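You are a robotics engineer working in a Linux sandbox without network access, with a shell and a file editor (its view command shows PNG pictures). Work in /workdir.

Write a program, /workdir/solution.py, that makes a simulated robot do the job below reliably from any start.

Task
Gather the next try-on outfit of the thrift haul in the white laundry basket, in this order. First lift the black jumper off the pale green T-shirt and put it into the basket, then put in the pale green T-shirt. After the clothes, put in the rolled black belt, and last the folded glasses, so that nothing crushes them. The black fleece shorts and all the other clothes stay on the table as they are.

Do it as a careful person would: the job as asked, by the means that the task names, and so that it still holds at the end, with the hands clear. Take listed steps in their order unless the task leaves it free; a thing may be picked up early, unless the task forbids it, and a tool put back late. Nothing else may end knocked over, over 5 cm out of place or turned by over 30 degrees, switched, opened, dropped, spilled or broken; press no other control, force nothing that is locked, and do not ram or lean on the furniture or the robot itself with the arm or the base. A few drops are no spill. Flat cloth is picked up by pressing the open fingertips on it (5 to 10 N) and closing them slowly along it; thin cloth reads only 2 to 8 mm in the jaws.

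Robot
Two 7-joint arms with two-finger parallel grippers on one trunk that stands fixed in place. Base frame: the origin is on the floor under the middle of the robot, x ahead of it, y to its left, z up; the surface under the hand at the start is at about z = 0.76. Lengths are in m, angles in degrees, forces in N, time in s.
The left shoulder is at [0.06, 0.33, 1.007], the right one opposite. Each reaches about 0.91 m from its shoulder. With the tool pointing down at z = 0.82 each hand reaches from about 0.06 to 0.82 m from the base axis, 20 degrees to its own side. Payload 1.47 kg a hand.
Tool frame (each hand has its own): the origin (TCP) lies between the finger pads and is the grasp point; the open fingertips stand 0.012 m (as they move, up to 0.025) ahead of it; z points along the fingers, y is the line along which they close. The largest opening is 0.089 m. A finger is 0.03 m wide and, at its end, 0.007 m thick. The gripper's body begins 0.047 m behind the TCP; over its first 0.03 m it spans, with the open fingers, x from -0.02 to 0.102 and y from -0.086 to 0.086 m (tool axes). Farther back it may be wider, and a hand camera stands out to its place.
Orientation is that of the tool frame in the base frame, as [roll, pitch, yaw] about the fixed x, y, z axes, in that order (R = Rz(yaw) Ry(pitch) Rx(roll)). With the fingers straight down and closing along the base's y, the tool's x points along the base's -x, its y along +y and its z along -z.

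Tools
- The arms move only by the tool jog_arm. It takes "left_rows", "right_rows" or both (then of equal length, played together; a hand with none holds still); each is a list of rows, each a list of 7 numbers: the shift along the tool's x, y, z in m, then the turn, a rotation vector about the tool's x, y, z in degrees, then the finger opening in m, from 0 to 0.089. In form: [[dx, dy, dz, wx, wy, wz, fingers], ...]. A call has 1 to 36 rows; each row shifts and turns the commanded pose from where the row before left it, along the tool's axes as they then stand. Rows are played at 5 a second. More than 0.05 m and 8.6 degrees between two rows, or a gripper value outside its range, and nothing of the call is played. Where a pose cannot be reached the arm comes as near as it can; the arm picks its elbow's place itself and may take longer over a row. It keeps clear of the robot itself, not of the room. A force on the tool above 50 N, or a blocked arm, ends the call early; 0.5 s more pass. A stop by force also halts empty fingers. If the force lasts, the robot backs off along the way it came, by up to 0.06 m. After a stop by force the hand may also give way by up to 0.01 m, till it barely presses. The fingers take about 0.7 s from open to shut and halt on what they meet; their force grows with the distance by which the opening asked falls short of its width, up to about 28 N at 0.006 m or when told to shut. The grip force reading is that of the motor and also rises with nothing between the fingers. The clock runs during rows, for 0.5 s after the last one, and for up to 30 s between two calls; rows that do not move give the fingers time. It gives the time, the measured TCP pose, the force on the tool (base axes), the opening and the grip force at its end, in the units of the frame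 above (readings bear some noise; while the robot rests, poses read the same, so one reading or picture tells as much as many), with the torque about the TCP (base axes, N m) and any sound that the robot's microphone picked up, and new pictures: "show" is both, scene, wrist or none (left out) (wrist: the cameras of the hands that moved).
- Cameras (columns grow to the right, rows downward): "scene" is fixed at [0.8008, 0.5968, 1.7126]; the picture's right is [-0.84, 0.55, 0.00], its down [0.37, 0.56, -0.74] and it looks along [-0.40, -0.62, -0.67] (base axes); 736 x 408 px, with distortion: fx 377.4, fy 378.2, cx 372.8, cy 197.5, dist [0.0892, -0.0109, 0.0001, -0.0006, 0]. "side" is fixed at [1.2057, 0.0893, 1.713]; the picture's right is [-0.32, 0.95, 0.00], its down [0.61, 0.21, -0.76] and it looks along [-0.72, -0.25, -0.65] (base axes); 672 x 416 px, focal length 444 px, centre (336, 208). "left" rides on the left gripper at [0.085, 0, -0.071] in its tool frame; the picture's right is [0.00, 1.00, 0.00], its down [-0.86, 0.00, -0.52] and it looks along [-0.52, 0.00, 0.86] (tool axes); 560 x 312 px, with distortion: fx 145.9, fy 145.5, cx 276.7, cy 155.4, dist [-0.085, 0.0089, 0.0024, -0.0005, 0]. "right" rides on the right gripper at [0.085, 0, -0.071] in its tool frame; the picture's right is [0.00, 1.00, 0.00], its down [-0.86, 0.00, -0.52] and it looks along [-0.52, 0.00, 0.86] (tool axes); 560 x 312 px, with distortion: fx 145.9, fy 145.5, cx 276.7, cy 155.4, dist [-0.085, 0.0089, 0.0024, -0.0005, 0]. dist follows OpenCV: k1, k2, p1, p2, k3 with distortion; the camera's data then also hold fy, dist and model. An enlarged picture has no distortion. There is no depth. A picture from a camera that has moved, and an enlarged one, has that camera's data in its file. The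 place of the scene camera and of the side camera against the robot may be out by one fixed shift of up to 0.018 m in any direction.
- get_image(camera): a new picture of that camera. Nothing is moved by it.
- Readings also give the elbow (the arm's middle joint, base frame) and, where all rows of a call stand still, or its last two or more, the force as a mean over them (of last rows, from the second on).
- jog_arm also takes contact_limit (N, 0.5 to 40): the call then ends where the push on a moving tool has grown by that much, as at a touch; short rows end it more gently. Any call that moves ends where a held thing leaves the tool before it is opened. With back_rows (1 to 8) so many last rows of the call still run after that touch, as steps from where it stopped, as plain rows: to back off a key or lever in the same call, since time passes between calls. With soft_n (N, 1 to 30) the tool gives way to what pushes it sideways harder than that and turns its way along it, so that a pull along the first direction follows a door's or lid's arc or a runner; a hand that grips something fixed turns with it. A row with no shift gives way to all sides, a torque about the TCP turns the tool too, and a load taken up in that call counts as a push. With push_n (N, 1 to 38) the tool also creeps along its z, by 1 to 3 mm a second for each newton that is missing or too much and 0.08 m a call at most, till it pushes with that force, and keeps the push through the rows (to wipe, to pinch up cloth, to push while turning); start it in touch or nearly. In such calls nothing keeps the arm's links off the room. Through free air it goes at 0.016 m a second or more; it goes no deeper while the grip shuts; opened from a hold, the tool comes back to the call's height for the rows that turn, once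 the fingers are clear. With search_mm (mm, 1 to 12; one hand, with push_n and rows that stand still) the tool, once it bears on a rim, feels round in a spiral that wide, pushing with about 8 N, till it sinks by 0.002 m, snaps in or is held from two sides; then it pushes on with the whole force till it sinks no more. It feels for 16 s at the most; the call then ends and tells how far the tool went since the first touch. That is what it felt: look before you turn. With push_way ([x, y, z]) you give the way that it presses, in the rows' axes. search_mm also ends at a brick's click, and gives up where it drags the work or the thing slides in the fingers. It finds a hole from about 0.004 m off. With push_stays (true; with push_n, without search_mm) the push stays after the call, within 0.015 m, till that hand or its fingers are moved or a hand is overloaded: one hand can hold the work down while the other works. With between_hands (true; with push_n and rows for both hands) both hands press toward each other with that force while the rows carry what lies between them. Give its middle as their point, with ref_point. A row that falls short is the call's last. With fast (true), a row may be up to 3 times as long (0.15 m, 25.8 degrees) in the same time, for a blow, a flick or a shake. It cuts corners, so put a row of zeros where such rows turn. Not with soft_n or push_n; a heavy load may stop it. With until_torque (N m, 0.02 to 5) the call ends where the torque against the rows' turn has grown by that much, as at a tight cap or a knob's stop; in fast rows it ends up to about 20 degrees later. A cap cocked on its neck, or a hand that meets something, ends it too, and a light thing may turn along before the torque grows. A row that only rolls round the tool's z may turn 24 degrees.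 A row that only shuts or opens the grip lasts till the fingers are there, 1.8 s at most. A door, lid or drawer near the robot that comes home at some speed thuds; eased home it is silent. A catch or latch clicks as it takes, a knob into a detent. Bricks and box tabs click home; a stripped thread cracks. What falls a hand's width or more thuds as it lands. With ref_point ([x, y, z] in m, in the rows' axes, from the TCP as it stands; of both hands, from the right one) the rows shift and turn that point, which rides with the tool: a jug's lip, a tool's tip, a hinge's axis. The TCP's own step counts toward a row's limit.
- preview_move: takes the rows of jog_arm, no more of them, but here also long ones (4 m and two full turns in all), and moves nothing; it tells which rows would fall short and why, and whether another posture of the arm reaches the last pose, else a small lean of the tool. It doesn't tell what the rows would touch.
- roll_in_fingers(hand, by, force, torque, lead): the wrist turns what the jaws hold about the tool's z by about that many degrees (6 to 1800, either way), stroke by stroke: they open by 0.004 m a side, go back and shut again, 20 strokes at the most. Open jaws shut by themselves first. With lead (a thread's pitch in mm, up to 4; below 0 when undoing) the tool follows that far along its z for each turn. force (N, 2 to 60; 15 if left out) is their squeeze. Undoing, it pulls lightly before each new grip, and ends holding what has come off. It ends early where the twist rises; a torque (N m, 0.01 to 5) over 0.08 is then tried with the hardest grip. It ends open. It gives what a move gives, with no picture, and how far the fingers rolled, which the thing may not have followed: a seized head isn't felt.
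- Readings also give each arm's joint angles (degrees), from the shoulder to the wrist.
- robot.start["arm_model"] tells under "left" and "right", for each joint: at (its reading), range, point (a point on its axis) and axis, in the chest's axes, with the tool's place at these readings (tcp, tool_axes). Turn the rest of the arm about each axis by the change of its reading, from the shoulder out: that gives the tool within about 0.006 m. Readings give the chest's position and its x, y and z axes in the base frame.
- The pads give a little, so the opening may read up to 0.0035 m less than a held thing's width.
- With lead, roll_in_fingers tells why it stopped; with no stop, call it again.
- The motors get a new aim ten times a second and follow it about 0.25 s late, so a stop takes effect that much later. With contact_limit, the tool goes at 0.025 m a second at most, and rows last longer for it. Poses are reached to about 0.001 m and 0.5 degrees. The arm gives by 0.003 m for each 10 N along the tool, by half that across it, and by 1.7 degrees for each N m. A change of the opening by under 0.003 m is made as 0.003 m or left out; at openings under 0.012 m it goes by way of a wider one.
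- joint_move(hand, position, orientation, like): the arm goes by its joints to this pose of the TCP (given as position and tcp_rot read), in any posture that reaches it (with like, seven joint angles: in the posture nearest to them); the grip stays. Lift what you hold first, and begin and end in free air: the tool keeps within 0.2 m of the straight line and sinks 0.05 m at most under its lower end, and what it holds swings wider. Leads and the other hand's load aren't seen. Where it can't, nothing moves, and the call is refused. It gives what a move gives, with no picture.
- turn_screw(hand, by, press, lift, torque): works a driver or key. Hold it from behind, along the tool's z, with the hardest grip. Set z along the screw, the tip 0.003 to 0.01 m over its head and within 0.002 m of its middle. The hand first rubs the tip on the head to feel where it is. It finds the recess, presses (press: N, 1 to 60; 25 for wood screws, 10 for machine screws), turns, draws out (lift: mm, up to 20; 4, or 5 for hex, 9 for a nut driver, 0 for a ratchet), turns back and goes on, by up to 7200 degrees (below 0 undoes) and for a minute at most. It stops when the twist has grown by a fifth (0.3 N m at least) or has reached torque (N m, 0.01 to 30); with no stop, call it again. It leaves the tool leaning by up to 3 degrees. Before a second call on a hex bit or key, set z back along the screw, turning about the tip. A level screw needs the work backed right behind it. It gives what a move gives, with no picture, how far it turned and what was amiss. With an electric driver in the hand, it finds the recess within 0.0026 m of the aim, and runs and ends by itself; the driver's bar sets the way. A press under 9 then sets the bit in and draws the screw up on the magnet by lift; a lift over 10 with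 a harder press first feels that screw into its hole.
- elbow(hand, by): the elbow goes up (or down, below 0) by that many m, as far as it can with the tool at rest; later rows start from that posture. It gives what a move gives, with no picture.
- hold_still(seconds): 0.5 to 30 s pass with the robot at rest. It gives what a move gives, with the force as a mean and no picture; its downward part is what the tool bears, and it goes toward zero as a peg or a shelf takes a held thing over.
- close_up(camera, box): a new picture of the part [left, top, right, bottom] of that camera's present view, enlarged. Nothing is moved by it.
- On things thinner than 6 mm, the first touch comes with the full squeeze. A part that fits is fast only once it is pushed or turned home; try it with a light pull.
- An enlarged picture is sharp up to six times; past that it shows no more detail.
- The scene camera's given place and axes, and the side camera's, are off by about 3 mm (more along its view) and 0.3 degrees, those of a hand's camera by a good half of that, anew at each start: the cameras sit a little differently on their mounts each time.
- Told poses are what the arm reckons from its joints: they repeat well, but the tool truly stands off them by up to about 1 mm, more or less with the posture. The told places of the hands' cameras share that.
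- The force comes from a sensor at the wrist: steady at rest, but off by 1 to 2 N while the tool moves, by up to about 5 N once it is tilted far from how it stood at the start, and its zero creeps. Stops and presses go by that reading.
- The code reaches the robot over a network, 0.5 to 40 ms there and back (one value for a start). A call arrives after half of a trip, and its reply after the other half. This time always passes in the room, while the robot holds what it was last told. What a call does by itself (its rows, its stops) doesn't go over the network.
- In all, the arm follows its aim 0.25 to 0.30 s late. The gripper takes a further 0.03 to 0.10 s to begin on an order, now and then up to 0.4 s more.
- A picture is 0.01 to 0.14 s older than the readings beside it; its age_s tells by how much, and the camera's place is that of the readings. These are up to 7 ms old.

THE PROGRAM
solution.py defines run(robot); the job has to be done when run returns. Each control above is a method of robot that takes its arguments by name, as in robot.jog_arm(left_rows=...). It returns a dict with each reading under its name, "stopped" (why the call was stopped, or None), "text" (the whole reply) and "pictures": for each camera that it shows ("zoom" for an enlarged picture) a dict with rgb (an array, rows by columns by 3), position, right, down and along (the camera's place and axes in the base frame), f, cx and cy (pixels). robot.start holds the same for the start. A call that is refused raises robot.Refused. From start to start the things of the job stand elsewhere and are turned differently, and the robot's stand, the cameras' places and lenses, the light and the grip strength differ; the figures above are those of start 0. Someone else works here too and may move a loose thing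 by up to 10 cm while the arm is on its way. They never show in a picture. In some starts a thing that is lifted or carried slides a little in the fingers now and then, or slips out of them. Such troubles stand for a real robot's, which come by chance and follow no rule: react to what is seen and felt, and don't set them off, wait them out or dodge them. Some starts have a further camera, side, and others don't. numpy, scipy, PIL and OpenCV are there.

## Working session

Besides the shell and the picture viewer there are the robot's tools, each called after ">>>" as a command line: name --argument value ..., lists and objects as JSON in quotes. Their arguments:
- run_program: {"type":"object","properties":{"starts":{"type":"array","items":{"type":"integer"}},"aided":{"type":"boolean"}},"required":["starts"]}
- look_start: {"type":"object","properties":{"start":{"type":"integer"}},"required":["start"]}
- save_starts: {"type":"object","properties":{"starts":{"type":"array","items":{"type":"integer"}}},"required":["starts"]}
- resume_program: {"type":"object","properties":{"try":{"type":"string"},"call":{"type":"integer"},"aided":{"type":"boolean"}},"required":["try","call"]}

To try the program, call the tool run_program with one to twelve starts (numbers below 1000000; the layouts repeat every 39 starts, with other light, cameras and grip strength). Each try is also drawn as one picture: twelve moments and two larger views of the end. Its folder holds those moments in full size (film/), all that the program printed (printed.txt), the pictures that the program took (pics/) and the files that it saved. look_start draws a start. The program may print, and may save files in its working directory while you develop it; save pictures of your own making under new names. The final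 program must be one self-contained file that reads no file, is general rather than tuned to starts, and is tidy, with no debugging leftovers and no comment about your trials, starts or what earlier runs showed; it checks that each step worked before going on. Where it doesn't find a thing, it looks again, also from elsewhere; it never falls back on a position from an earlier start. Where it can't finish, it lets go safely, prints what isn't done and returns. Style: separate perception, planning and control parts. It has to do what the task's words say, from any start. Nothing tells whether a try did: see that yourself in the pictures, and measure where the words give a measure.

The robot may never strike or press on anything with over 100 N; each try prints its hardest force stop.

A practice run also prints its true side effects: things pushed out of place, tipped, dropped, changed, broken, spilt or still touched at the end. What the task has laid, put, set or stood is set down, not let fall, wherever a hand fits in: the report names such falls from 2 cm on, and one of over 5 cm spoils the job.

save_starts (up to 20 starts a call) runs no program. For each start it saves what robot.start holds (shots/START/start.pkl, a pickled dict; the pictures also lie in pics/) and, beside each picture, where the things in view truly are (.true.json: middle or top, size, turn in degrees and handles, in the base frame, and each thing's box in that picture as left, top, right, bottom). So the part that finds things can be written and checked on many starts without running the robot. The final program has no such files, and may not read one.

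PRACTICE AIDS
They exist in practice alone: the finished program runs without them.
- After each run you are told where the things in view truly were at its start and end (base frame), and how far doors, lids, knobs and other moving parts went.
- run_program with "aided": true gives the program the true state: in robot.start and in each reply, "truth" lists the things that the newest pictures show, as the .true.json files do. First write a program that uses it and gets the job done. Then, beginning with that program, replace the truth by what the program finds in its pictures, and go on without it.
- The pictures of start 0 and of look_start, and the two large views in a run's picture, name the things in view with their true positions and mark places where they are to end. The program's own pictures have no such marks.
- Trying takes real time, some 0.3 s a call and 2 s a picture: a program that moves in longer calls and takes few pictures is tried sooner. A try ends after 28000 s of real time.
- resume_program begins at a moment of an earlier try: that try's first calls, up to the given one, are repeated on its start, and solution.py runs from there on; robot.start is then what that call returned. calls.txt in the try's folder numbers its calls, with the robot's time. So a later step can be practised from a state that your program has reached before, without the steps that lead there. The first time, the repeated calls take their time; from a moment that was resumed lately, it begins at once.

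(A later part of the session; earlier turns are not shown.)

```bash
cd /workdir; cat src/50_plan.py src/60_control.py
```

```text
# ---------------------------------------------------------------------------
# Planning
# ---------------------------------------------------------------------------

HOVER_Z = Basket.RIM_Z + 0.11      # a hand with a small thing in it passes over the rim here
GRASP_Z = TABLE_Z + 0.029          # shut fingertips then stand just clear of the table
MAX_ROLL = 150.0
REST_JOINTS = {                    # an idle arm waits on its own side, with the basket in its camera
    "left": np.array([-25.0, -15.0, -29.0, 68.0, 15.0, 129.0, -17.0]),
    "right": np.array([0.0, -19.0, -63.0, 55.0, 2.0, 121.0, -36.0]),
}


@dataclass
class Grasp:
    """One way to take a small thing; the load's spheres are given in the base frame."""

    point: np.ndarray
    closing: float
    widths: tuple                # what the jaws may read once they hold it
    load: list
    cost: float = 0.0
    lead_in: np.ndarray = None   # for a close fit: the fingers come down this far off, then slide on


@dataclass
class Plan:
    """Which hand takes a thing where, and where it lets go of it."""

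    hand: str
    take: Stance
    put: Stance
    cost: float
    entry: Stance = None
    grasp: Grasp = None
    kind: str = "basket"         # or "relay" and "drag", after which the thing is still on the table


def shortfall(value, wanted, unit):
    """A cost that grows with the square of how far a value stays under the wanted one."""
    return (np.maximum(wanted - value, 0) / unit) ** 2


def cheapest(plans):
    return min((plan for plan in plans if plan), key=lambda plan: plan.cost, default=None)


def grasps_of_belt(belt):
    """The roll only just fits the jaws, best across the line of its buckle; they come down on its narrower back."""
    if belt.on_edge:
        return grasps_across(belt, 0.06, TABLE_Z + 0.045)
    load = [(at_height(belt.xy + along * heading(belt.angle), TABLE_Z + 0.02), radius)
            for along, radius in ((0.0, 0.045), (0.062, 0.022))]
    grasps = []
    for askew, cost in ((0.0, 0.0), (-4.0, 0.4), (4.0, 0.4), (-10.0, 2.5), (10.0, 2.5), (-26.0, 3.0), (26.0, 3.0)):
        back = -heading(belt.angle + askew)
        grasps.append(Grasp(at_height(belt.xy + 0.003 * back, TABLE_Z + 0.024), belt.angle + askew + 90.0,
                            (0.074, 0.1), load, cost, at_height(0.039 * back, 0.0)))
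    return grasps


def slide_onto_roll(width):
    """How far the jaws have to slide to the roll's middle, once their edges have met it at that opening."""
    return np.sqrt(max(0.044 ** 2 - (width / 2) ** 2, 0.0)) + 0.012


def grasps_of_glasses(glasses):
    return grasps_across(glasses, 0.07, GRASP_Z)


def grasps_across(thing, half_length, z):
    """A long thing is taken across its middle."""
    load = [(at_height(thing.xy + along * (half_length - 0.02) * heading(thing.angle), TABLE_Z + 0.02), 0.028)
            for along in (-1, 0, 1)]
    return [Grasp(at_height(thing.xy, z), thing.angle + 90.0 + askew, (0.015, 0.07), load, (askew / 8) ** 2)
            for askew in (0.0, -12.0, 12.0)]


class Planner:
    """Chooses the hand and its stances so that every link keeps clear of the basket."""

    MARGIN = 0.015

    def __init__(self, models, basket=None):
        self.models = models
        self.basket = basket
        self.heap_depths = 0.0     # for each of the basket's spots, how far it lies within the heap of clothes

    def joint_clearance(self, hand, joints, load=()):
        """Least gap to the basket for rows of joint angles; the load's spheres are in the tool frame."""
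        model = self.models[hand]
        gaps = np.full(len(joints), -1.0)
        valid = ~np.isnan(joints).any(axis=1)
        if valid.any():
            gap = (self.basket.gap(model.spheres(joints[valid])) - model.sphere_radius).min(axis=1)
            if len(load):
                tcp, tool = model.forward(joints[valid])
                for centre, radius in load:
                    gap = np.minimum(gap, self.basket.gap(tcp + tool @ centre) - radius)
            gaps[valid] = gap
        return gaps

    def clearance(self, hand, points, leans, rolls, load=()):
        return self.joint_clearance(hand, self.models[hand].upright_joints(points, leans, rolls).reshape(-1, 7), load)

    def way_clearance(self, hand, first, last, load=()):
        return self.clearance(hand, *self.models[hand].sweep(first, last, step=0.02), load).min()

    def column_clearance(self, hand, points, leans, rolls, load=()):
        """Least gap while the hand comes straight down to each of the points from above the rim."""
        model = self.models[hand]
        points = np.atleast_2d(points)
        leans, rolls = np.broadcast_to(leans, len(points)), np.broadcast_to(rolls, len(points))
        gaps = self.clearance(hand, points, leans, rolls, load)
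        for z in np.arange(points[:, 2].min() + 0.04, HOVER_Z, 0.04):
            live = gaps > 0
            above = at_height(points[live], np.maximum(z, points[live, 2]))
            gaps[live] = np.minimum(gaps[live], self.clearance(hand, above, model.fitting_lean(above, leans[live]),
                                                               rolls[live], load))
        return gaps

    def basket_spots(self):
        """Places within the basket, and how far each is from its mouth's edge."""
        spots = self.basket.to_base(np.mgrid[-0.18:0.181:0.015, -0.075:0.076:0.015].reshape(2, -1).T)
        return spots, -self.basket.outside(spots, Basket.MOUTH)

    def viewpoint(self, hand, target, z):
        """A stance at height z from which the hand's camera looks as steeply as it can at the target."""
        model = self.models[hand]
        angle, far, _ = model.polar(target)
        out, lean = (axis.ravel() for axis in np.meshgrid(np.arange(0.22, 0.72, 0.01), np.arange(0.0, 80.0, 2.0)))
        points = model.place(np.full_like(out, angle), out, z)
        s, c = np.sin(np.radians(lean)), np.cos(np.radians(lean))
        slant = np.degrees(np.arctan2(far - out + 0.071 * s - 0.085 * c, z + 0.071 * c + 0.085 * s - target[2]))
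        cost = (slant / 15) ** 2 + ((slant - lean + 12) / 4) ** 2 + (lean / 60) ** 2
        cost[np.abs(model.fitting_lean(points, lean) - lean) > 0.01] = np.inf
        best = np.argmin(cost)
        return Stance(points[best], lean[best], 0.0)

    def garment(self, pinches, hang):
        """The cheapest plan that pinches a garment, lifts it over the rim and lowers it into the basket."""
        plans = []
        for hand in HANDS:
            take, laying = self._pinch(hand, pinches), self.laying(hand, hang)
            if take and laying:
                plans.append(Plan(hand, take[0], laying[1], take[1] + laying[2], entry=laying[0]))
        return cheapest(plans)

    def _pinch(self, hand, pinches):
        model, options = self.models[hand], []
        for pinch in pinches:
            least = float(model.fitting_lean(pinch.point))
            wished = wrapped(model.roll_for(pinch.point, pinch.closing), 180.0)
            for lean, roll in itertools.product((least, least + 8), (wished, 0.0, -45.0, 45.0, 90.0, -90.0)):
                uneven = abs(lean * np.sin(np.radians(roll)))
                askew = abs(wrapped(roll - wished, 180.0))
                if abs(lean) < 36 and uneven < 4 and askew <= pinch.leeway:
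                    options.append((*pinch.point, lean, roll, pinch.cost + (lean / 16) ** 2 + (askew / 70) ** 2))
        if not options:
            return None
        options = np.array(options)
        points, leans, rolls, cost = options[:, :3], options[:, 3], options[:, 4], options[:, 5]
        gaps = self.column_clearance(hand, at_height(points, np.where(points[:, 2] > Basket.RIM_Z, HOVER_Z, points[:, 2])),
                                     leans, rolls)
        cost = np.where(gaps > self.MARGIN, cost + shortfall(gaps, 0.04, 0.025), np.inf)
        best = np.argmin(cost)
        return (Stance(points[best], leans[best], rolls[best]), cost[best]) if np.isfinite(cost[best]) else None

    def laying(self, hand, hang):
        """The high stance over the basket, the low one within it, and their cost, for a garment that long."""
        model = self.models[hand]
        spots, depth = self.basket_spots()
        off_middle = np.linalg.norm(spots - self.basket.centre, axis=1)
        wanted = Basket.RIM_Z + hang
        tops = np.minimum(model.ceiling(at_height(spots, 0.0)), wanted + 0.06)
        entry_cost = shortfall(tops, wanted, 0.05) + shortfall(depth, 0.16, 0.05) + (off_middle / 0.4) ** 2
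        first = np.argmin(entry_cost)
        if tops[first] < wanted - 0.15:
            return None
        entry = model.stance(at_height(spots[first], tops[first]))
        points = at_height(spots, Basket.FLOOR_Z + 0.09)
        leans = model.fitting_lean(points)
        options = []
        for roll in (0.0, -45.0, 45.0):
            gaps = self.column_clearance(hand, points, leans, roll)
            cost = (shortfall(depth, 0.17, 0.04) + (off_middle / 0.15) ** 2 + (leans / 30) ** 2 + (roll / 120) ** 2
                    + shortfall(gaps, 0.035, 0.02))
            options += [(cost[i], Stance(points[i], leans[i], roll)) for i in np.flatnonzero(gaps > self.MARGIN)]
        if not options:
            return None
        cost, put = min(options, key=lambda option: option[0])
        return entry, put, entry_cost[first] + cost

    def small_thing(self, thing, grasps, taken, free_table):
        """The cheapest plan for a belt or glasses: into the basket, or else to a better place on the table."""
        takes = [(hand, *take) for hand in HANDS for take in self._takes(hand, grasps)]
        best = cheapest(self.setting(*take, taken) for take in takes)
        if best and best.cost < 5:
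            return best
        relays = [self.relay(*take, free_table) for take in takes if take[0] == "left" or not best]
        return cheapest([best, *relays, *(self._drag(hand, thing, free_table) for hand in HANDS)])

    def _takes(self, hand, grasps):
        """The best stance for each of the two ways round that the jaws can stand, with its grasp and its cost."""
        model, takes = self.models[hand], []
        for flip in (0.0, 180.0):
            options = []
            for grasp, wish in itertools.product(grasps, (0.0, 10.0, 20.0, 30.0)):
                lean = float(model.fitting_lean(grasp.point, wish))
                roll = model.roll_for(grasp.point, grasp.closing + flip)
                uneven = abs(lean * np.sin(np.radians(roll))) / (8.0 if grasp.lead_in is None else 2.5)
                if abs(roll) < MAX_ROLL and abs(lean) < 31 and uneven < 1:
                    start = grasp.point if grasp.lead_in is None else grasp.point + grasp.lead_in
                    gap = self.column_clearance(hand, [grasp.point, start], lean, roll).min()
                    cost = grasp.cost + (lean / 10) ** 2 + 4 * uneven ** 2 + (roll / 200) ** 2
                    if gap > self.MARGIN:
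                        options.append((Stance(grasp.point, lean, roll), grasp, cost + shortfall(gap, 0.04, 0.02)))
            takes += sorted(options, key=lambda option: option[2])[:1]
        return takes

    def follow(self, plan, old, new, turn):
        """Fits a plan to a thing that lies a little otherwise: at new instead of old, and turned."""
        def carried(point):
            return at_height(new, 0.0) + turn_z(turn) @ (point - at_height(old, 0.0))

        model, take, grasp = self.models[plan.hand], plan.take, plan.grasp
        if grasp is None:
            plan.take = Stance(take.point + at_height(new - old, 0.0), take.lean, take.roll)
            return
        plan.grasp = Grasp(carried(grasp.point), grasp.closing + turn, grasp.widths,
                           [(carried(centre), radius) for centre, radius in grasp.load], grasp.cost,
                           None if grasp.lead_in is None else turn_z(turn) @ grasp.lead_in)
        roll = take.roll + wrapped(model.roll_for(plan.grasp.point, plan.grasp.closing) - take.roll, 180.0)
        plan.take = model.stance(plan.grasp.point, take.lean, roll)

    def load_in_tool(self, hand, take, grasp):
        tool = self.models[hand].orientation(take.point, take.lean, take.roll)
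        return [(tool.T @ (centre - take.point), radius) for centre, radius in grasp.load]

    def setting(self, hand, take, grasp, take_cost, taken):
        """The plan that sets a held thing down in the basket: level, low, and apart from what was set there before."""
        model = self.models[hand]
        load = self.load_in_tool(hand, take, grasp)
        spots, _ = self.basket_spots()
        points = at_height(spots, Basket.FLOOR_Z + 0.035)
        apart = np.min([np.linalg.norm(spots - spot, axis=1) for spot in taken] or [np.ones(len(spots))], axis=0)
        leans = model.fitting_lean(points, take.lean)
        on_heap = 1.5 * np.clip((self.heap_depths + 0.045) / 0.1, 0, 1) + np.zeros(len(spots))
        options = []
        for roll in np.append(np.arange(-135.0, 136.0, 45.0), take.roll):
            tilt = np.abs(leans * np.exp(1j * np.radians(roll)) - take.lean * np.exp(1j * np.radians(take.roll)))
            usable = np.flatnonzero((tilt < 15) & (apart > 0.11))
            if not len(usable):
                continue
            gaps = self.column_clearance(hand, points[usable], leans[usable], roll, load)
            cost = (take_cost + (tilt[usable] / 8) ** 2 + shortfall(gaps, 0.04, 0.02) + ((roll - take.roll) / 400) ** 2
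                    + shortfall(apart[usable], 0.16, 0.04) + self._crowding(points[usable], taken))
            liking = np.where(gaps > self.MARGIN, cost + on_heap[usable] + shortfall(gaps, 0.035, 0.01), np.inf)
            i = np.argmin(liking)
            if np.isfinite(liking[i]):
                put = Stance(points[usable[i]], leans[usable[i]], roll)
                options.append((liking[i], Plan(hand, take, put, cost[i], grasp=grasp)))
        return min(options, key=lambda option: option[0])[1] if options else None

    def _crowding(self, points, taken):
        """The first small thing leaves the basket's left part, which both hands reach, to the second."""
        if taken:
            return (np.linalg.norm(points[:, :2] - self.basket.centre, axis=1) / 0.4) ** 2
        from_left = self.models["left"].polar(points)[1] - self.models["left"].polar(at_height(self.basket.centre, 0.0))[1]
        return shortfall(from_left, 0.05, 0.15)

    def relay(self, hand, take, grasp, take_cost, free_table):
        """The plan that sets a thing on a free part of the table, turned so that the other hand takes it well."""
        if not len(free_table):
            return None
        giver, taker = self.models[hand], self.models[OTHER[hand]]
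        points = at_height(free_table, GRASP_Z)
        leans, taker_leans = giver.fitting_lean(points, take.lean), taker.fitting_lean(points)
        rolls = np.array([wrapped(giver.roll_for(p, taker.polar(p)[0] + 90.0), 180.0) for p in points])
        tilt = np.abs(leans * np.exp(1j * np.radians(rolls)) - take.lean * np.exp(1j * np.radians(take.roll)))
        gaps = np.minimum(self.column_clearance(hand, points, leans, rolls, self.load_in_tool(hand, take, grasp)),
                          self.column_clearance(OTHER[hand], points, taker_leans, 0.0))
        cost = (take_cost + 4 + (tilt / 8) ** 2 + (taker_leans / 8) ** 2 + shortfall(gaps, 0.06, 0.03)
                + shortfall(-taker.polar(points)[1], -0.6, 0.15))
        cost[(gaps < self.MARGIN + 0.005) | (tilt > 15) | (np.abs(taker_leans) > 15)] = np.inf
        i = np.argmin(cost)
        if not np.isfinite(cost[i]):
            return None
        return Plan(hand, take, Stance(points[i], leans[i], rolls[i]), cost[i], grasp=grasp, kind="relay")

    def _drag(self, hand, thing, free_table):
        """The plan that draws a thing out from under the basket's rim with the shut fingers on its top."""
        roomy = free_table[self.basket.outside(free_table, Basket.RIM) > 0.19]
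        if not len(roomy) or self.basket.outside(thing.xy, Basket.RIM) > 0.16:
            return None
        way = min(roomy - thing.xy, key=np.linalg.norm)
        way *= min(1.0, 0.14 / np.linalg.norm(way))
        model, plans = self.models[hand], []
        for wish, roll, off in itertools.product((0.0, 10.0, 20.0, 30.0), np.arange(-135.0, 136.0, 45.0), (0.005, 0.02)):
            tip = at_height(thing.xy + off * way / np.linalg.norm(way), BELT_TOP)
            lean = float(model.fitting_lean(tip, wish))
            start = tip - 0.025 * model.orientation(tip, lean, roll)[:, 2]
            end = model.stance(start + at_height(way, 0.0), lean, roll)
            gap = self.column_clearance(hand, [start, end.point], [lean, end.lean], roll).min()
            if gap > self.MARGIN and abs(end.lean - lean) < 5:
                cost = 7 + (lean / 20) ** 2 + (roll / 200) ** 2 + 20 * off + shortfall(gap, 0.04, 0.02)
                plans.append(Plan(hand, Stance(start, lean, roll), end, cost, kind="drag"))
        return cheapest(plans)


# ---------------------------------------------------------------------------
# Control
# ---------------------------------------------------------------------------

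class Trouble(Exception):
    """A step did not work; the job looks again and tries anew."""


class Slipped(Trouble):
    """What the hand held is no longer in it."""


class Rig:
    """The link to the robot: its newest readings and its cameras."""

    def __init__(self, robot):
        self.robot = robot
        self.reading = robot.start
        self.models = {hand: ArmModel(hand, robot.start) for hand in HANDS}
        self.cameras = [name for name in (*HANDS, "scene", "side") if name in robot.start["pictures"]]

    def act(self, tool, **arguments):
        self.reading = getattr(self.robot, tool)(**arguments)
        return self.reading["stopped"]

    def read(self, hand, name):
        return np.array(self.reading[f"{hand}_{name}"])

    def tool(self, hand):
        return Rotation.from_euler("xyz", self.read(hand, "tcp_rot"), degrees=True).as_matrix()

    def _view(self, camera, picture):
        view = View(picture, on_hand=camera in HANDS)
        for hand, model in self.models.items():
            shown = model.sphere_link < (5 if hand == camera else 7)
            view.hide_spheres(model.spheres(self.read(hand, "joint angles"))[0][shown], model.sphere_radius[shown] + 0.008)
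            if hand == camera:
                view.hide_gripper(self.read(hand, "position"), self.tool(hand), float(self.read(hand, "opening")))
        return view

    def first_views(self):
        return {camera: self._view(camera, self.robot.start["pictures"][camera]) for camera in self.cameras}

    def view(self, camera):
        return self._view(camera, self.robot.get_image(camera=camera)["pictures"][camera])

    def all_views(self):
        return {camera: self.view(camera) for camera in self.cameras}

    def sharp_views(self, camera, centre, radius, strips):
        """A whole picture, then enlarged strips that cover a circle on the table."""
        whole = self.view(camera)
        circle = at_height(np.asarray(centre) + radius * heading(np.arange(0, 360, 15)), TABLE_Z + 0.02)
        pixels = np.clip(whole.project(circle)[0], 0, whole.size)
        (left, top), (right, bottom) = pixels.min(axis=0), pixels.max(axis=0)
        height = max((bottom - top) / strips + 4, 0.8 * (right - left) * whole.size[1] / whole.size[0], 56)
        size = np.minimum(height * whole.size / whole.size[1], whole.size)
        views = [whole]
        for row in top + (bottom - top) * (np.arange(strips) + 0.5) / strips:
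            corner = np.clip(np.array([(left + right) / 2, row]) - size / 2, 0, whole.size - size)
            reply = self.robot.close_up(camera=camera, box=[int(edge) for edge in (*corner, *(corner + size))])
            views.append(self._view(camera, reply["pictures"]["zoom"]))
        return views


class Arm:
    """Moves one arm through stances and works its gripper."""

    def __init__(self, rig, hand):
        self.rig, self.model, self.hand = rig, rig.models[hand], hand
        self.opening = WIDE_OPEN
        self.empty_below = None       # while holding: the width under which the jaws count as empty
        self.stance = None
        self._note_stance()

    @property
    def point(self):
        return self.rig.read(self.hand, "position")

    @property
    def tool(self):
        return self.rig.tool(self.hand)

    @property
    def joints(self):
        return self.rig.read(self.hand, "joint angles")

    @property
    def width(self):
        return float(self.rig.read(self.hand, "opening"))

    @property
    def holding(self):
        return self.empty_below is not None

    def _play(self, rows, **options):
        """Plays rows; tells why they were stopped, if they were."""
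        stopped = None
        for part in np.array_split(np.asarray(rows, float), -(-len(rows) // 36)):
            stopped = self.rig.act("jog_arm", **{f"{self.hand}_rows": part.tolist()}, **options)
            if stopped:
                break
        return stopped

    def _rows(self, stance, step, turn):
        point, tool, rows = self.point, self.tool, []
        for aim, lean, roll in zip(*self.model.sweep(self.stance, stance, step, turn)):
            aim_tool = self.model.orientation(aim, lean, roll)
            rotation = Rotation.from_matrix(tool.T @ aim_tool).as_rotvec(degrees=True)
            parts = int(max(np.linalg.norm(aim - point) / 0.049, np.linalg.norm(rotation) / 8.5)) + 1
            shift = (aim - point) / parts
            for _ in range(parts):
                rows.append([*(tool.T @ shift), *(rotation / parts), self.opening])
                tool = tool @ Rotation.from_rotvec(rotation / parts, degrees=True).as_matrix()
            point = aim
        return rows

    def _note_stance(self):
        """Takes the stance from the readings, after a move that did not end where it was aimed."""
        level = turn_z(-self.model.polar(self.point)[0]) @ self.tool
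        lean = np.degrees(np.arctan2(level[0, 2], -level[2, 2]))
        closing = (turn_y(lean) @ level)[:, 1]
        roll = OWN_SIDE[self.hand] * (bearing(closing) - 90.0) - 180.0
        self.stance = Stance(self.point, float(lean), float(self.joints[6] + wrapped(roll - self.joints[6])))

    def _arrive(self, stance, stopped, may_touch=False):
        """Checks that the hand still holds what it held, and that it is where it was sent."""
        missed = np.linalg.norm(self.point - stance.point) > 0.025
        self.stance = stance
        if stopped or missed:
            if self.holding:
                self.rig.act("hold_still", seconds=0.8)
            self._note_stance()
        if self.holding and self.width < self.empty_below:
            self.empty_below = None
            raise Slipped(f"the {self.hand} hand is empty")
        if missed and not (stopped and may_touch):
            raise Trouble(f"the {self.hand} hand did not get where it was sent ({stopped or 'it fell short'})")

    def glide(self, stance, step=0.04):
        """Goes to a stance on a way round the shoulder."""
        self._arrive(stance, self._play(self._rows(stance, step, 7.0)))

    def feel(self, stance, force):
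        """Goes slowly toward a stance; tells whether it met that force on the way."""
        stopped = self._play(self._rows(stance, 0.005, 1.5), contact_limit=force)
        self._arrive(stance, stopped, may_touch=True)
        return bool(stopped)

    def at_height(self, z):
        return self.model.stance(at_height(self.stance.point, z), self.stance.lean, self.stance.roll)

    def rise(self, z, step=0.04):
        self.glide(self.at_height(z), step)

    def feel_down(self, z, force):
        return self.feel(self.at_height(z), force)

    def shift(self, offset, step=0.01):
        self.glide(self.model.stance(self.stance.point + offset, self.stance.lean, self.stance.roll), step)

    def draw(self, stance, force):
        """Goes along the table while pressing down with that force."""
        level = Stance(at_height(stance.point, self.point[2]), stance.lean, stance.roll)
        self._play(self._rows(level, 0.006, 2.0), push_n=force, push_way=(self.tool.T @ -UP).tolist())
        self._note_stance()

    def swing_to_joints(self, joints):
        """Goes by the joints through free air; tells whether the robot accepted that."""
        tcp, tool = self.model.forward(joints)
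        try:
            stopped = self.rig.act("joint_move", hand=self.hand, position=tcp[0].tolist(), like=list(map(float, joints)),
                                   orientation=Rotation.from_matrix(tool[0]).as_euler("xyz", degrees=True).tolist())
        except self.rig.robot.Refused:
            return False
        self._note_stance()
        self._arrive(Stance(tcp[0], self.stance.lean, self.stance.roll), stopped)
        return True

    def swing(self, stance):
        """Goes by the joints to the elbow-up posture; the last stretch toward a straight elbow is glided."""
        bent = self.model.drawn_in(stance)
        joints = self.model.upright_joints(bent.point, bent.lean, bent.roll)
        if np.isnan(joints).any() or not self.swing_to_joints(joints):
            return False
        self.stance = bent
        if bent is not stance:
            self.glide(stance)
        return True

    def straighten(self):
        """Brings the elbow back up where gliding has let it drift aside."""
        upright = self.model.upright_joints(self.stance.point, self.stance.lean, self.stance.roll)
        drift = np.linalg.norm(self.model.spheres(self.joints) - self.model.spheres(upright), axis=-1).max()
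        if drift > 0.02 and not self.swing(self.stance):
            self.rig.act("elbow", hand=self.hand, by=0.2)

    def set_jaws(self, opening, rows=1):
        openings = np.linspace(min(self.width, WIDE_OPEN), opening, rows + 1)[1:].clip(0, WIDE_OPEN)
        self.opening, self.empty_below = opening, None
        self._play([[0.0] * 6 + [each] for each in openings])

    def grip(self, least, most):
        """Shuts the jaws on a thing and checks that they hold something of a fitting width."""
        self.set_jaws(0.0, rows=2)
        self._hold(least, most)

    def pinch_cloth(self, force):
        """Presses the open fingertips on cloth and draws them together along it."""
        openings = [WIDE_OPEN] * 4 + list(np.linspace(0.08, 0.0, 9)) + [0.0]
        self.opening = 0.0
        self._play([[0.0] * 6 + [each] for each in openings], push_n=force, push_way=(self.tool.T @ -UP).tolist())
        self.stance = Stance(self.point, self.stance.lean, self.stance.roll)
        self._hold(0.0012, 0.06)

    def _hold(self, least, most):
        if not least < self.width < most:
            raise Trouble(f"the {self.hand} jaws shut to {self.width:.3f} m")
        self.empty_below = min(least, 0.008)
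```

```bash
cd /workdir; cat src/70_job.py
```

```text
# ---------------------------------------------------------------------------
# The job
# ---------------------------------------------------------------------------

@dataclass
class Garment:
    name: str
    colour: str
    find: object       # (view, basket) -> pinches
    hang: float        # how far it may hang under the fingers
    press: float


@dataclass
class Item:
    name: str
    find: object       # (views, centre, half, basket) -> sightings
    grasps: object     # sighting -> grasps
    period: float      # the turn after which it looks the same
    settle: float      # the force with which it is bedded on the clothes


class Moved(Trouble):
    """A thing is no longer where the plan has it."""


class Job:
    """Takes the four steps in their order; each looks, acts, checks, and tries anew where it failed."""

    ATTEMPTS = 9
    LOOK_Z = TABLE_Z + 0.17
    LAST_LOOK_Z = TABLE_Z + 0.075
    TABLE_PARTS = (("left", (0.42, 0.14)), ("right", (0.40, -0.05)), ("left", (0.36, 0.36)),
                   ("left", (0.66, 0.20)), ("right", (0.62, -0.30)), ("right", (0.34, -0.50)))

    def __init__(self, robot):
        self.rig = Rig(robot)
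        self.arms = {hand: Arm(self.rig, hand) for hand in HANDS}
        self.planner = Planner(self.rig.models)
        self.pile = Pile()
        self.first_views = self.rig.first_views()
        self.watch = None
        self.free_table = np.empty((0, 2))
        self.taken = []            # where small things lie in the basket, in the basket's own axes

    @property
    def basket(self):
        return self.planner.basket

    def run(self):
        """Does the steps in their order; gives the names of the things that are not in the basket."""
        steps = [(self.gather_garment, Garment("black jumper", "black", self.pile.jumper, 0.55, 9.0)),
                 (self.gather_garment, Garment("pale green T-shirt", "green", self.pile.t_shirt, 0.45, 8.0)),
                 (self.gather_item, Item("rolled belt", find_belts, grasps_of_belt, 360.0, 5.0)),
                 (self.gather_item, Item("folded glasses", find_glasses, grasps_of_glasses, 180.0, 3.0))]
        done = 0
        try:
            if self.locate_basket():
                while done < len(steps) and steps[done][0](steps[done][1]):
                    done += 1
        except (Trouble, self.rig.robot.Refused) as trouble:
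            print(f"Had to stop: {trouble}")
        self.clear_hands()
        return [thing.name for _, thing in steps[done:]]

    # -- travelling -----------------------------------------------------------

    def clear_rim(self, arm):
        if arm.point[2] < HOVER_Z - 0.01:
            arm.rise(HOVER_Z)

    def travel(self, arm, stance, load=()):
        """Rises over the rim, then goes over to a stance that is itself above the rim."""
        self.clear_rim(arm)
        goal = arm.model.upright_joints(stance.point, stance.lean, stance.roll)
        if np.abs(goal - arm.joints).max() < 1.5:
            return
        way = np.linspace(arm.joints, goal, 25)
        too_near = self.basket and self.planner.joint_clearance(arm.hand, way, load).min() < Planner.MARGIN
        if too_near or not arm.swing(stance):
            arm.glide(stance)
            arm.straighten()

    def hover(self, arm, stance, load=()):
        self.travel(arm, arm.model.stance(at_height(stance.point, HOVER_Z), stance.lean, stance.roll), load)

    def rest(self, hand):
        arm = self.arms[hand]
        self.clear_rim(arm)
        if np.abs(arm.joints - REST_JOINTS[hand]).max() > 8 and not arm.swing_to_joints(REST_JOINTS[hand]):
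            arm.glide(arm.model.stance(arm.model.forward(REST_JOINTS[hand])[0][0], 20.0, 0.0))

    def take_turn(self, hand):
        """Sends the other hand out of the way and gives the one whose turn it is."""
        self.rest(OTHER[hand])
        return self.arms[hand]

    def look_at(self, hand, xy, z=TABLE_Z, height=1.34):
        self.travel(self.take_turn(hand), self.planner.viewpoint(hand, at_height(xy, z), height))

    def let_go(self, arm, home=None):
        """Sets down what a hand still holds, where it came from if that can be reached, and lifts the open hand."""
        try:
            if arm.holding and home is not None and distance(arm.point, home.point) > 0.03:
                self.hover(arm, home)
        except Trouble:
            pass
        try:
            if arm.holding:
                arm.feel_down(TABLE_Z + 0.015, 4.0)
        except Trouble:
            pass
        arm.set_jaws(WIDE_OPEN, rows=2)
        self.clear_rim(arm)

    def clear_hands(self):
        for hand in sorted(HANDS, key=lambda each: self.arms[each].point[2]):
            try:
                if self.arms[hand].opening < WIDE_OPEN:
                    self.let_go(self.arms[hand])
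                self.clear_rim(self.arms[hand])
            except (Trouble, self.rig.robot.Refused) as trouble:
                print(f"The {hand} hand could not be taken clear: {trouble}")

    # -- the basket -----------------------------------------------------------

    def locate_basket(self):
        """Finds the basket, from other places if need be, and then takes its exact place from right above it."""
        views = self.first_views
        for hand, xy in (("right", (0.5, -0.35)), ("right", (0.5, -0.65)), ("left", (0.55, 0.1)), (None, None)):
            basket, fit = find_basket(list(views.values()), np.array([0.55, -0.2]), 0.6)
            if fit > 0.45:
                self.planner.basket = basket
                self.look_at("right", basket.centre, Basket.RIM_Z, 1.40)
                views = self.rig.all_views()
                basket, fit = find_basket([views["right"]], basket.centre, 0.15)
                if fit > 0.5:
                    self.planner.basket, self.watch = basket, BasketWatch(basket, views)
                    return True
            if hand:
                self.look_at(hand, xy, Basket.RIM_Z, 1.42)
                views = self.rig.all_views()
        return False

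    def watch_basket(self):
        """Tells whether the basket has been moved, and takes note of its new place."""
        for camera in self.watch.seen_as:
            basket = self.watch.place(camera, self.rig.view(camera), self.basket.centre)
            if basket:
                moved = distance(basket.centre, self.basket.centre) > 0.008 or abs(basket.yaw - self.basket.yaw) > 2.5
                if moved:
                    self.planner.basket = basket
                return moved
        return False

    # -- the clothes ----------------------------------------------------------

    def gather_garment(self, garment):
        pinches = garment.find(self.first_views["left"], self.basket) if self.pile.place is None else []
        for _ in range(self.ATTEMPTS):
            pinches = pinches or self.search_garment(garment)
            plan = self.planner.garment(pinches, garment.hang)
            if plan is None:
                return False
            arm, pinches = self.take_turn(plan.hand), []
            try:
                self.pinch_up(arm, plan, garment)
            except Trouble:
                self.let_go(arm)
                if plan.take.point[2] < Basket.RIM_Z:
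                    continue
            try:
                if arm.holding:
                    self.lay_in_basket(arm, plan, garment)
            except Trouble:
                self.let_go(arm, plan.take)
            inside, pinches = self.inspect_basket(plan.hand, garment)
            if inside and not pinches:
                return True
        return False

    def search_garment(self, garment):
        known = [] if self.pile.place is None else [("left", self.pile.place - [0.08, 0.0])]
        for hand, xy in known + list(self.TABLE_PARTS):
            self.look_at(hand, xy)
            pinches = garment.find(self.rig.view(hand), self.basket)
            if pinches:
                return pinches
        return []

    def pinch_up(self, arm, plan, garment):
        take = plan.take
        on_rim = take.point[2] > Basket.RIM_Z
        self.hover(arm, take)
        if not on_rim and not covers(self.rig.view(arm.hand), take.point, garment.colour):
            self.pile.forget_if_untouched()
            raise Moved(f"the {garment.name} is not under the hand")
        arm.glide(Stance(take.point + 0.06 * UP, take.lean, take.roll))
        if not arm.feel_down(Basket.RIM_Z - 0.01 if on_rim else TABLE_Z + 0.004, 3.0):
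            raise Trouble("the fingertips felt nothing")
        self.pile.touched = True
        arm.pinch_cloth(5.0 if on_rim else garment.press)
        arm.rise(arm.point[2] + 0.12, step=0.02)

    def lay_in_basket(self, arm, plan, garment):
        model, entry, put = arm.model, plan.entry, plan.put
        arm.rise(min(max(TABLE_Z + garment.hang + 0.05, arm.point[2]), model.ceiling(arm.point)), step=0.03)
        angle, out, _ = model.polar(arm.point)
        arm.glide(model.stance(model.place(angle, min(out, model.polar(entry.point)[1]), entry.point[2])), step=0.03)
        if garment.colour == "black" and self.pile.t_shirt_gone(self.rig.all_views().values(), self.basket):
            raise Trouble("the T-shirt has come up with the jumper")
        if self.watch_basket():
            entry, put = self.laying(arm, garment)
        arm.glide(entry, step=0.03)
        arm.glide(model.stance(at_height(put.point, HOVER_Z + 0.04), put.lean, put.roll), step=0.03)
        arm.straighten()
        if self.watch_basket():
            entry, put = self.laying(arm, garment)
            arm.glide(entry, step=0.03)
            arm.glide(model.stance(at_height(put.point, HOVER_Z + 0.04), put.lean, put.roll), step=0.03)
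        arm.glide(model.stance(at_height(put.point, Basket.RIM_Z - 0.07), put.lean, put.roll), step=0.03)
        arm.feel(put, 4.0)
        arm.set_jaws(WIDE_OPEN)
        self.clear_rim(arm)

    def laying(self, arm, garment):
        laying = self.planner.laying(arm.hand, garment.hang)
        if laying is None:
            raise Moved("the basket is out of this hand's reach")
        return laying[:2]

    def inspect_basket(self, hand, garment):
        """Whether a garment shows in the basket, and pinches on what of it lies over the rim."""
        self.look_at(hand, self.basket.centre, Basket.RIM_Z - 0.05, 1.38)
        self.watch_basket()
        view = self.rig.view(hand)
        self.planner.heap_depths = depths_in_heap(view, self.basket, self.planner.basket_spots()[0])
        area, over_rim = cloth_in_basket(view, self.basket, garment.colour)
        return area > 0.008, over_rim

    # -- the belt and the glasses ---------------------------------------------

    def gather_item(self, item):
        place, false_leads, failed, may_be_in = None, [], [], False
        for _ in range(self.ATTEMPTS):
            thing = self.search_item(item, place, false_leads)
            if thing is None:
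                return may_be_in
            place, may_be_in = thing.xy, False
            grasps = item.grasps(thing)
            for grasp in grasps:
                grasp.cost += 2.0 * sum(abs(wrapped(grasp.closing - closing, 180.0)) < 8 for closing in failed)
            plan = self.planner.small_thing(thing, grasps, self.taken_places(), self.free_table)
            if plan is None:
                false_leads.append(thing.xy)
                continue
            arm = self.take_turn(plan.hand)
            try:
                if not self.home_in(arm, plan, item, thing):
                    false_leads.append(thing.xy)
                    raise Moved(f"the {item.name} is not under the hand")
                false_leads = []
                if plan.kind == "drag":
                    self.drag(arm, plan)
                else:
                    self.pick_up(arm, plan)
                    plan = self.set_down(arm, plan, item)
                place, failed = plan.put.point[:2], []
                if plan.kind == "basket":
                    self.taken.append(self.basket.to_local(place))
                    return True
            except Slipped:
                place = arm.point[:2]
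                self.let_go(arm)
                if self.basket.outside(place, Basket.MOUTH) < -0.06:
                    self.taken.append(self.basket.to_local(place))
                    return True
                may_be_in = self.basket.outside(place, Basket.MOUTH) < 0.08
            except Trouble as trouble:
                if plan.grasp and not isinstance(trouble, Moved):
                    failed.append(plan.grasp.closing)
                self.let_go(arm, plan.take)
        return False

    def taken_places(self):
        return [self.basket.to_base(local) for local in self.taken]

    def search_item(self, item, place, false_leads):
        """Looks where the thing was last, then at one part of the table after the other."""
        known = [] if place is None else [(hand, place) for hand in (HANDS if place[1] > -0.1 else HANDS[::-1])]
        for hand, xy in known[:1] + list(self.TABLE_PARTS[:1]) + known[1:] + list(self.TABLE_PARTS[1:]):
            self.look_at(hand, xy)
            self.watch_basket()
            views = self.rig.sharp_views(hand, xy, 0.40, 2)
            for thing in item.find(views, xy, 0.45, self.basket):
                if all(distance(thing.xy, lead) > 0.04 for lead in false_leads):
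                    self.free_table = free_places(views[0], np.vstack([self.pile.outline, thing.xy]), self.basket)
                    return thing
        return None

    def home_in(self, arm, plan, item, thing):
        """Comes down over a thing in two stages and fits the plan to it; tells whether the thing is there at all."""
        self.hover(arm, plan.take)
        planned = thing.xy
        for z in (self.LOOK_Z, self.LAST_LOOK_Z, self.LAST_LOOK_Z, self.LAST_LOOK_Z):
            aim = plan.take.point + (0.0 if plan.grasp is None or plan.grasp.lead_in is None else plan.grasp.lead_in)
            arm.glide(arm.model.stance(at_height(aim, z + 0.04 * thing.on_edge), plan.take.lean, plan.take.roll), 0.03)
            views = self.rig.sharp_views(arm.hand, thing.xy, 0.12, 1) if z == self.LOOK_Z else [self.rig.view(arm.hand)]
            fresh = min(item.find(views, thing.xy, 0.22, self.basket), key=lambda each: distance(each.xy, thing.xy),
                        default=None)
            if fresh is None:
                if z == self.LOOK_Z:
                    return False
                raise Moved(f"the {item.name} is no longer under the hand")
            turn = wrapped(fresh.angle - thing.angle, 180.0) if z == self.LOOK_Z else 0.0
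            flipped = z == self.LOOK_Z and abs(wrapped(fresh.angle - thing.angle, item.period)) > 30
            if distance(fresh.xy, planned) > 0.03 or flipped or fresh.on_edge != thing.on_edge:
                raise Moved(f"the {item.name} lies otherwise than planned")
            settled = z < self.LOOK_Z and distance(fresh.xy, thing.xy) < 0.004
            self.planner.follow(plan, thing.xy, fresh.xy, turn)
            thing = Sighting(fresh.xy, thing.angle + turn, on_edge=thing.on_edge)
            if settled:
                return True
        raise Moved(f"the {item.name} does not lie still")

    def drag(self, arm, plan):
        arm.set_jaws(0.02)
        if not arm.feel(Stance(plan.take.point - 0.02 * UP, plan.take.lean, plan.take.roll), 2.5):
            raise Trouble("the fingertips felt nothing")
        arm.draw(plan.put, 5.0)
        arm.rise(arm.point[2] + 0.05, step=0.015)
        self.let_go(arm)

    def pick_up(self, arm, plan):
        take, lead_in = plan.take, plan.grasp.lead_in
        first = take if lead_in is None else Stance(take.point + lead_in, take.lean, take.roll)
        arm.glide(Stance(at_height(first.point, arm.point[2]), take.lean, take.roll), step=0.01)
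        if arm.feel(first, 3.0) and arm.point[2] > take.point[2] + 0.008:
            raise Trouble("a finger came down on the thing")
        if lead_in is not None:
            arm.set_jaws(0.062, rows=4)
            slide = -lead_in / np.linalg.norm(lead_in) * slide_onto_roll(arm.width)
            arm.set_jaws(WIDE_OPEN)
            arm.shift(slide, step=0.006)
        arm.grip(*plan.grasp.widths)
        arm.rise(arm.point[2] + 0.05, step=0.015)

    def set_down(self, arm, plan, item):
        """Carries a thing over, beds it down and frees the fingers; gives the plan that it came to follow."""
        load = self.planner.load_in_tool(arm.hand, plan.take, plan.grasp)
        for _ in range(3):
            self.hover(arm, plan.put, load)
            if plan.kind == "basket" and self.watch_basket():
                plan = self.replan(plan)
                continue
            put = plan.put
            if plan.kind == "relay":
                arm.glide(Stance(plan.take.point[2] * UP + at_height(put.point, 0.025), put.lean, put.roll), step=0.03)
            else:
                arm.glide(arm.model.stance(at_height(put.point, Basket.RIM_Z + 0.02), put.lean, put.roll), step=0.03)
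            if not arm.feel(Stance(at_height(put.point, TABLE_Z + 0.012), put.lean, put.roll), item.settle):
                raise Trouble("nothing took the weight")
            if plan.kind == "basket" and self.watch_basket():
                plan = self.replan(plan)
                continue
            self.release(arm, plan)
            return plan
        raise Moved("the basket does not stand still")

    def replan(self, plan):
        held = (plan.hand, plan.take, plan.grasp, 0.0)
        plan = self.planner.setting(*held, self.taken_places()) or self.planner.relay(*held, self.free_table)
        if plan is None:
            raise Moved("the basket is out of this hand's reach")
        return plan

    def release(self, arm, plan):
        """Opens the jaws and draws them off the thing; a squeeze above it shows whether it has stayed behind."""
        low, held = arm.stance, arm.width
        for _ in range(3):
            arm.set_jaws(min(held + 0.03, WIDE_OPEN), rows=3)
            if plan.grasp.lead_in is not None:
                tool_at_take = arm.model.orientation(plan.take.point, plan.take.lean, plan.take.roll)
                arm.shift(0.5 * arm.tool @ tool_at_take.T @ plan.grasp.lead_in + 0.004 * UP, step=0.006)
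            arm.rise(arm.point[2] + 0.075, step=0.012)
            arm.set_jaws(held - 0.015)
            if arm.width < held - 0.008:
                arm.opening = WIDE_OPEN
                self.clear_rim(arm)
                return
            arm.feel(low, 4.0)
        raise Trouble("the thing does not leave the jaws")


def run(robot):
    left_out = Job(robot).run()
    print("Not in the basket: " + ", ".join(left_out) + "." if left_out else "All four things are in the basket.")
```

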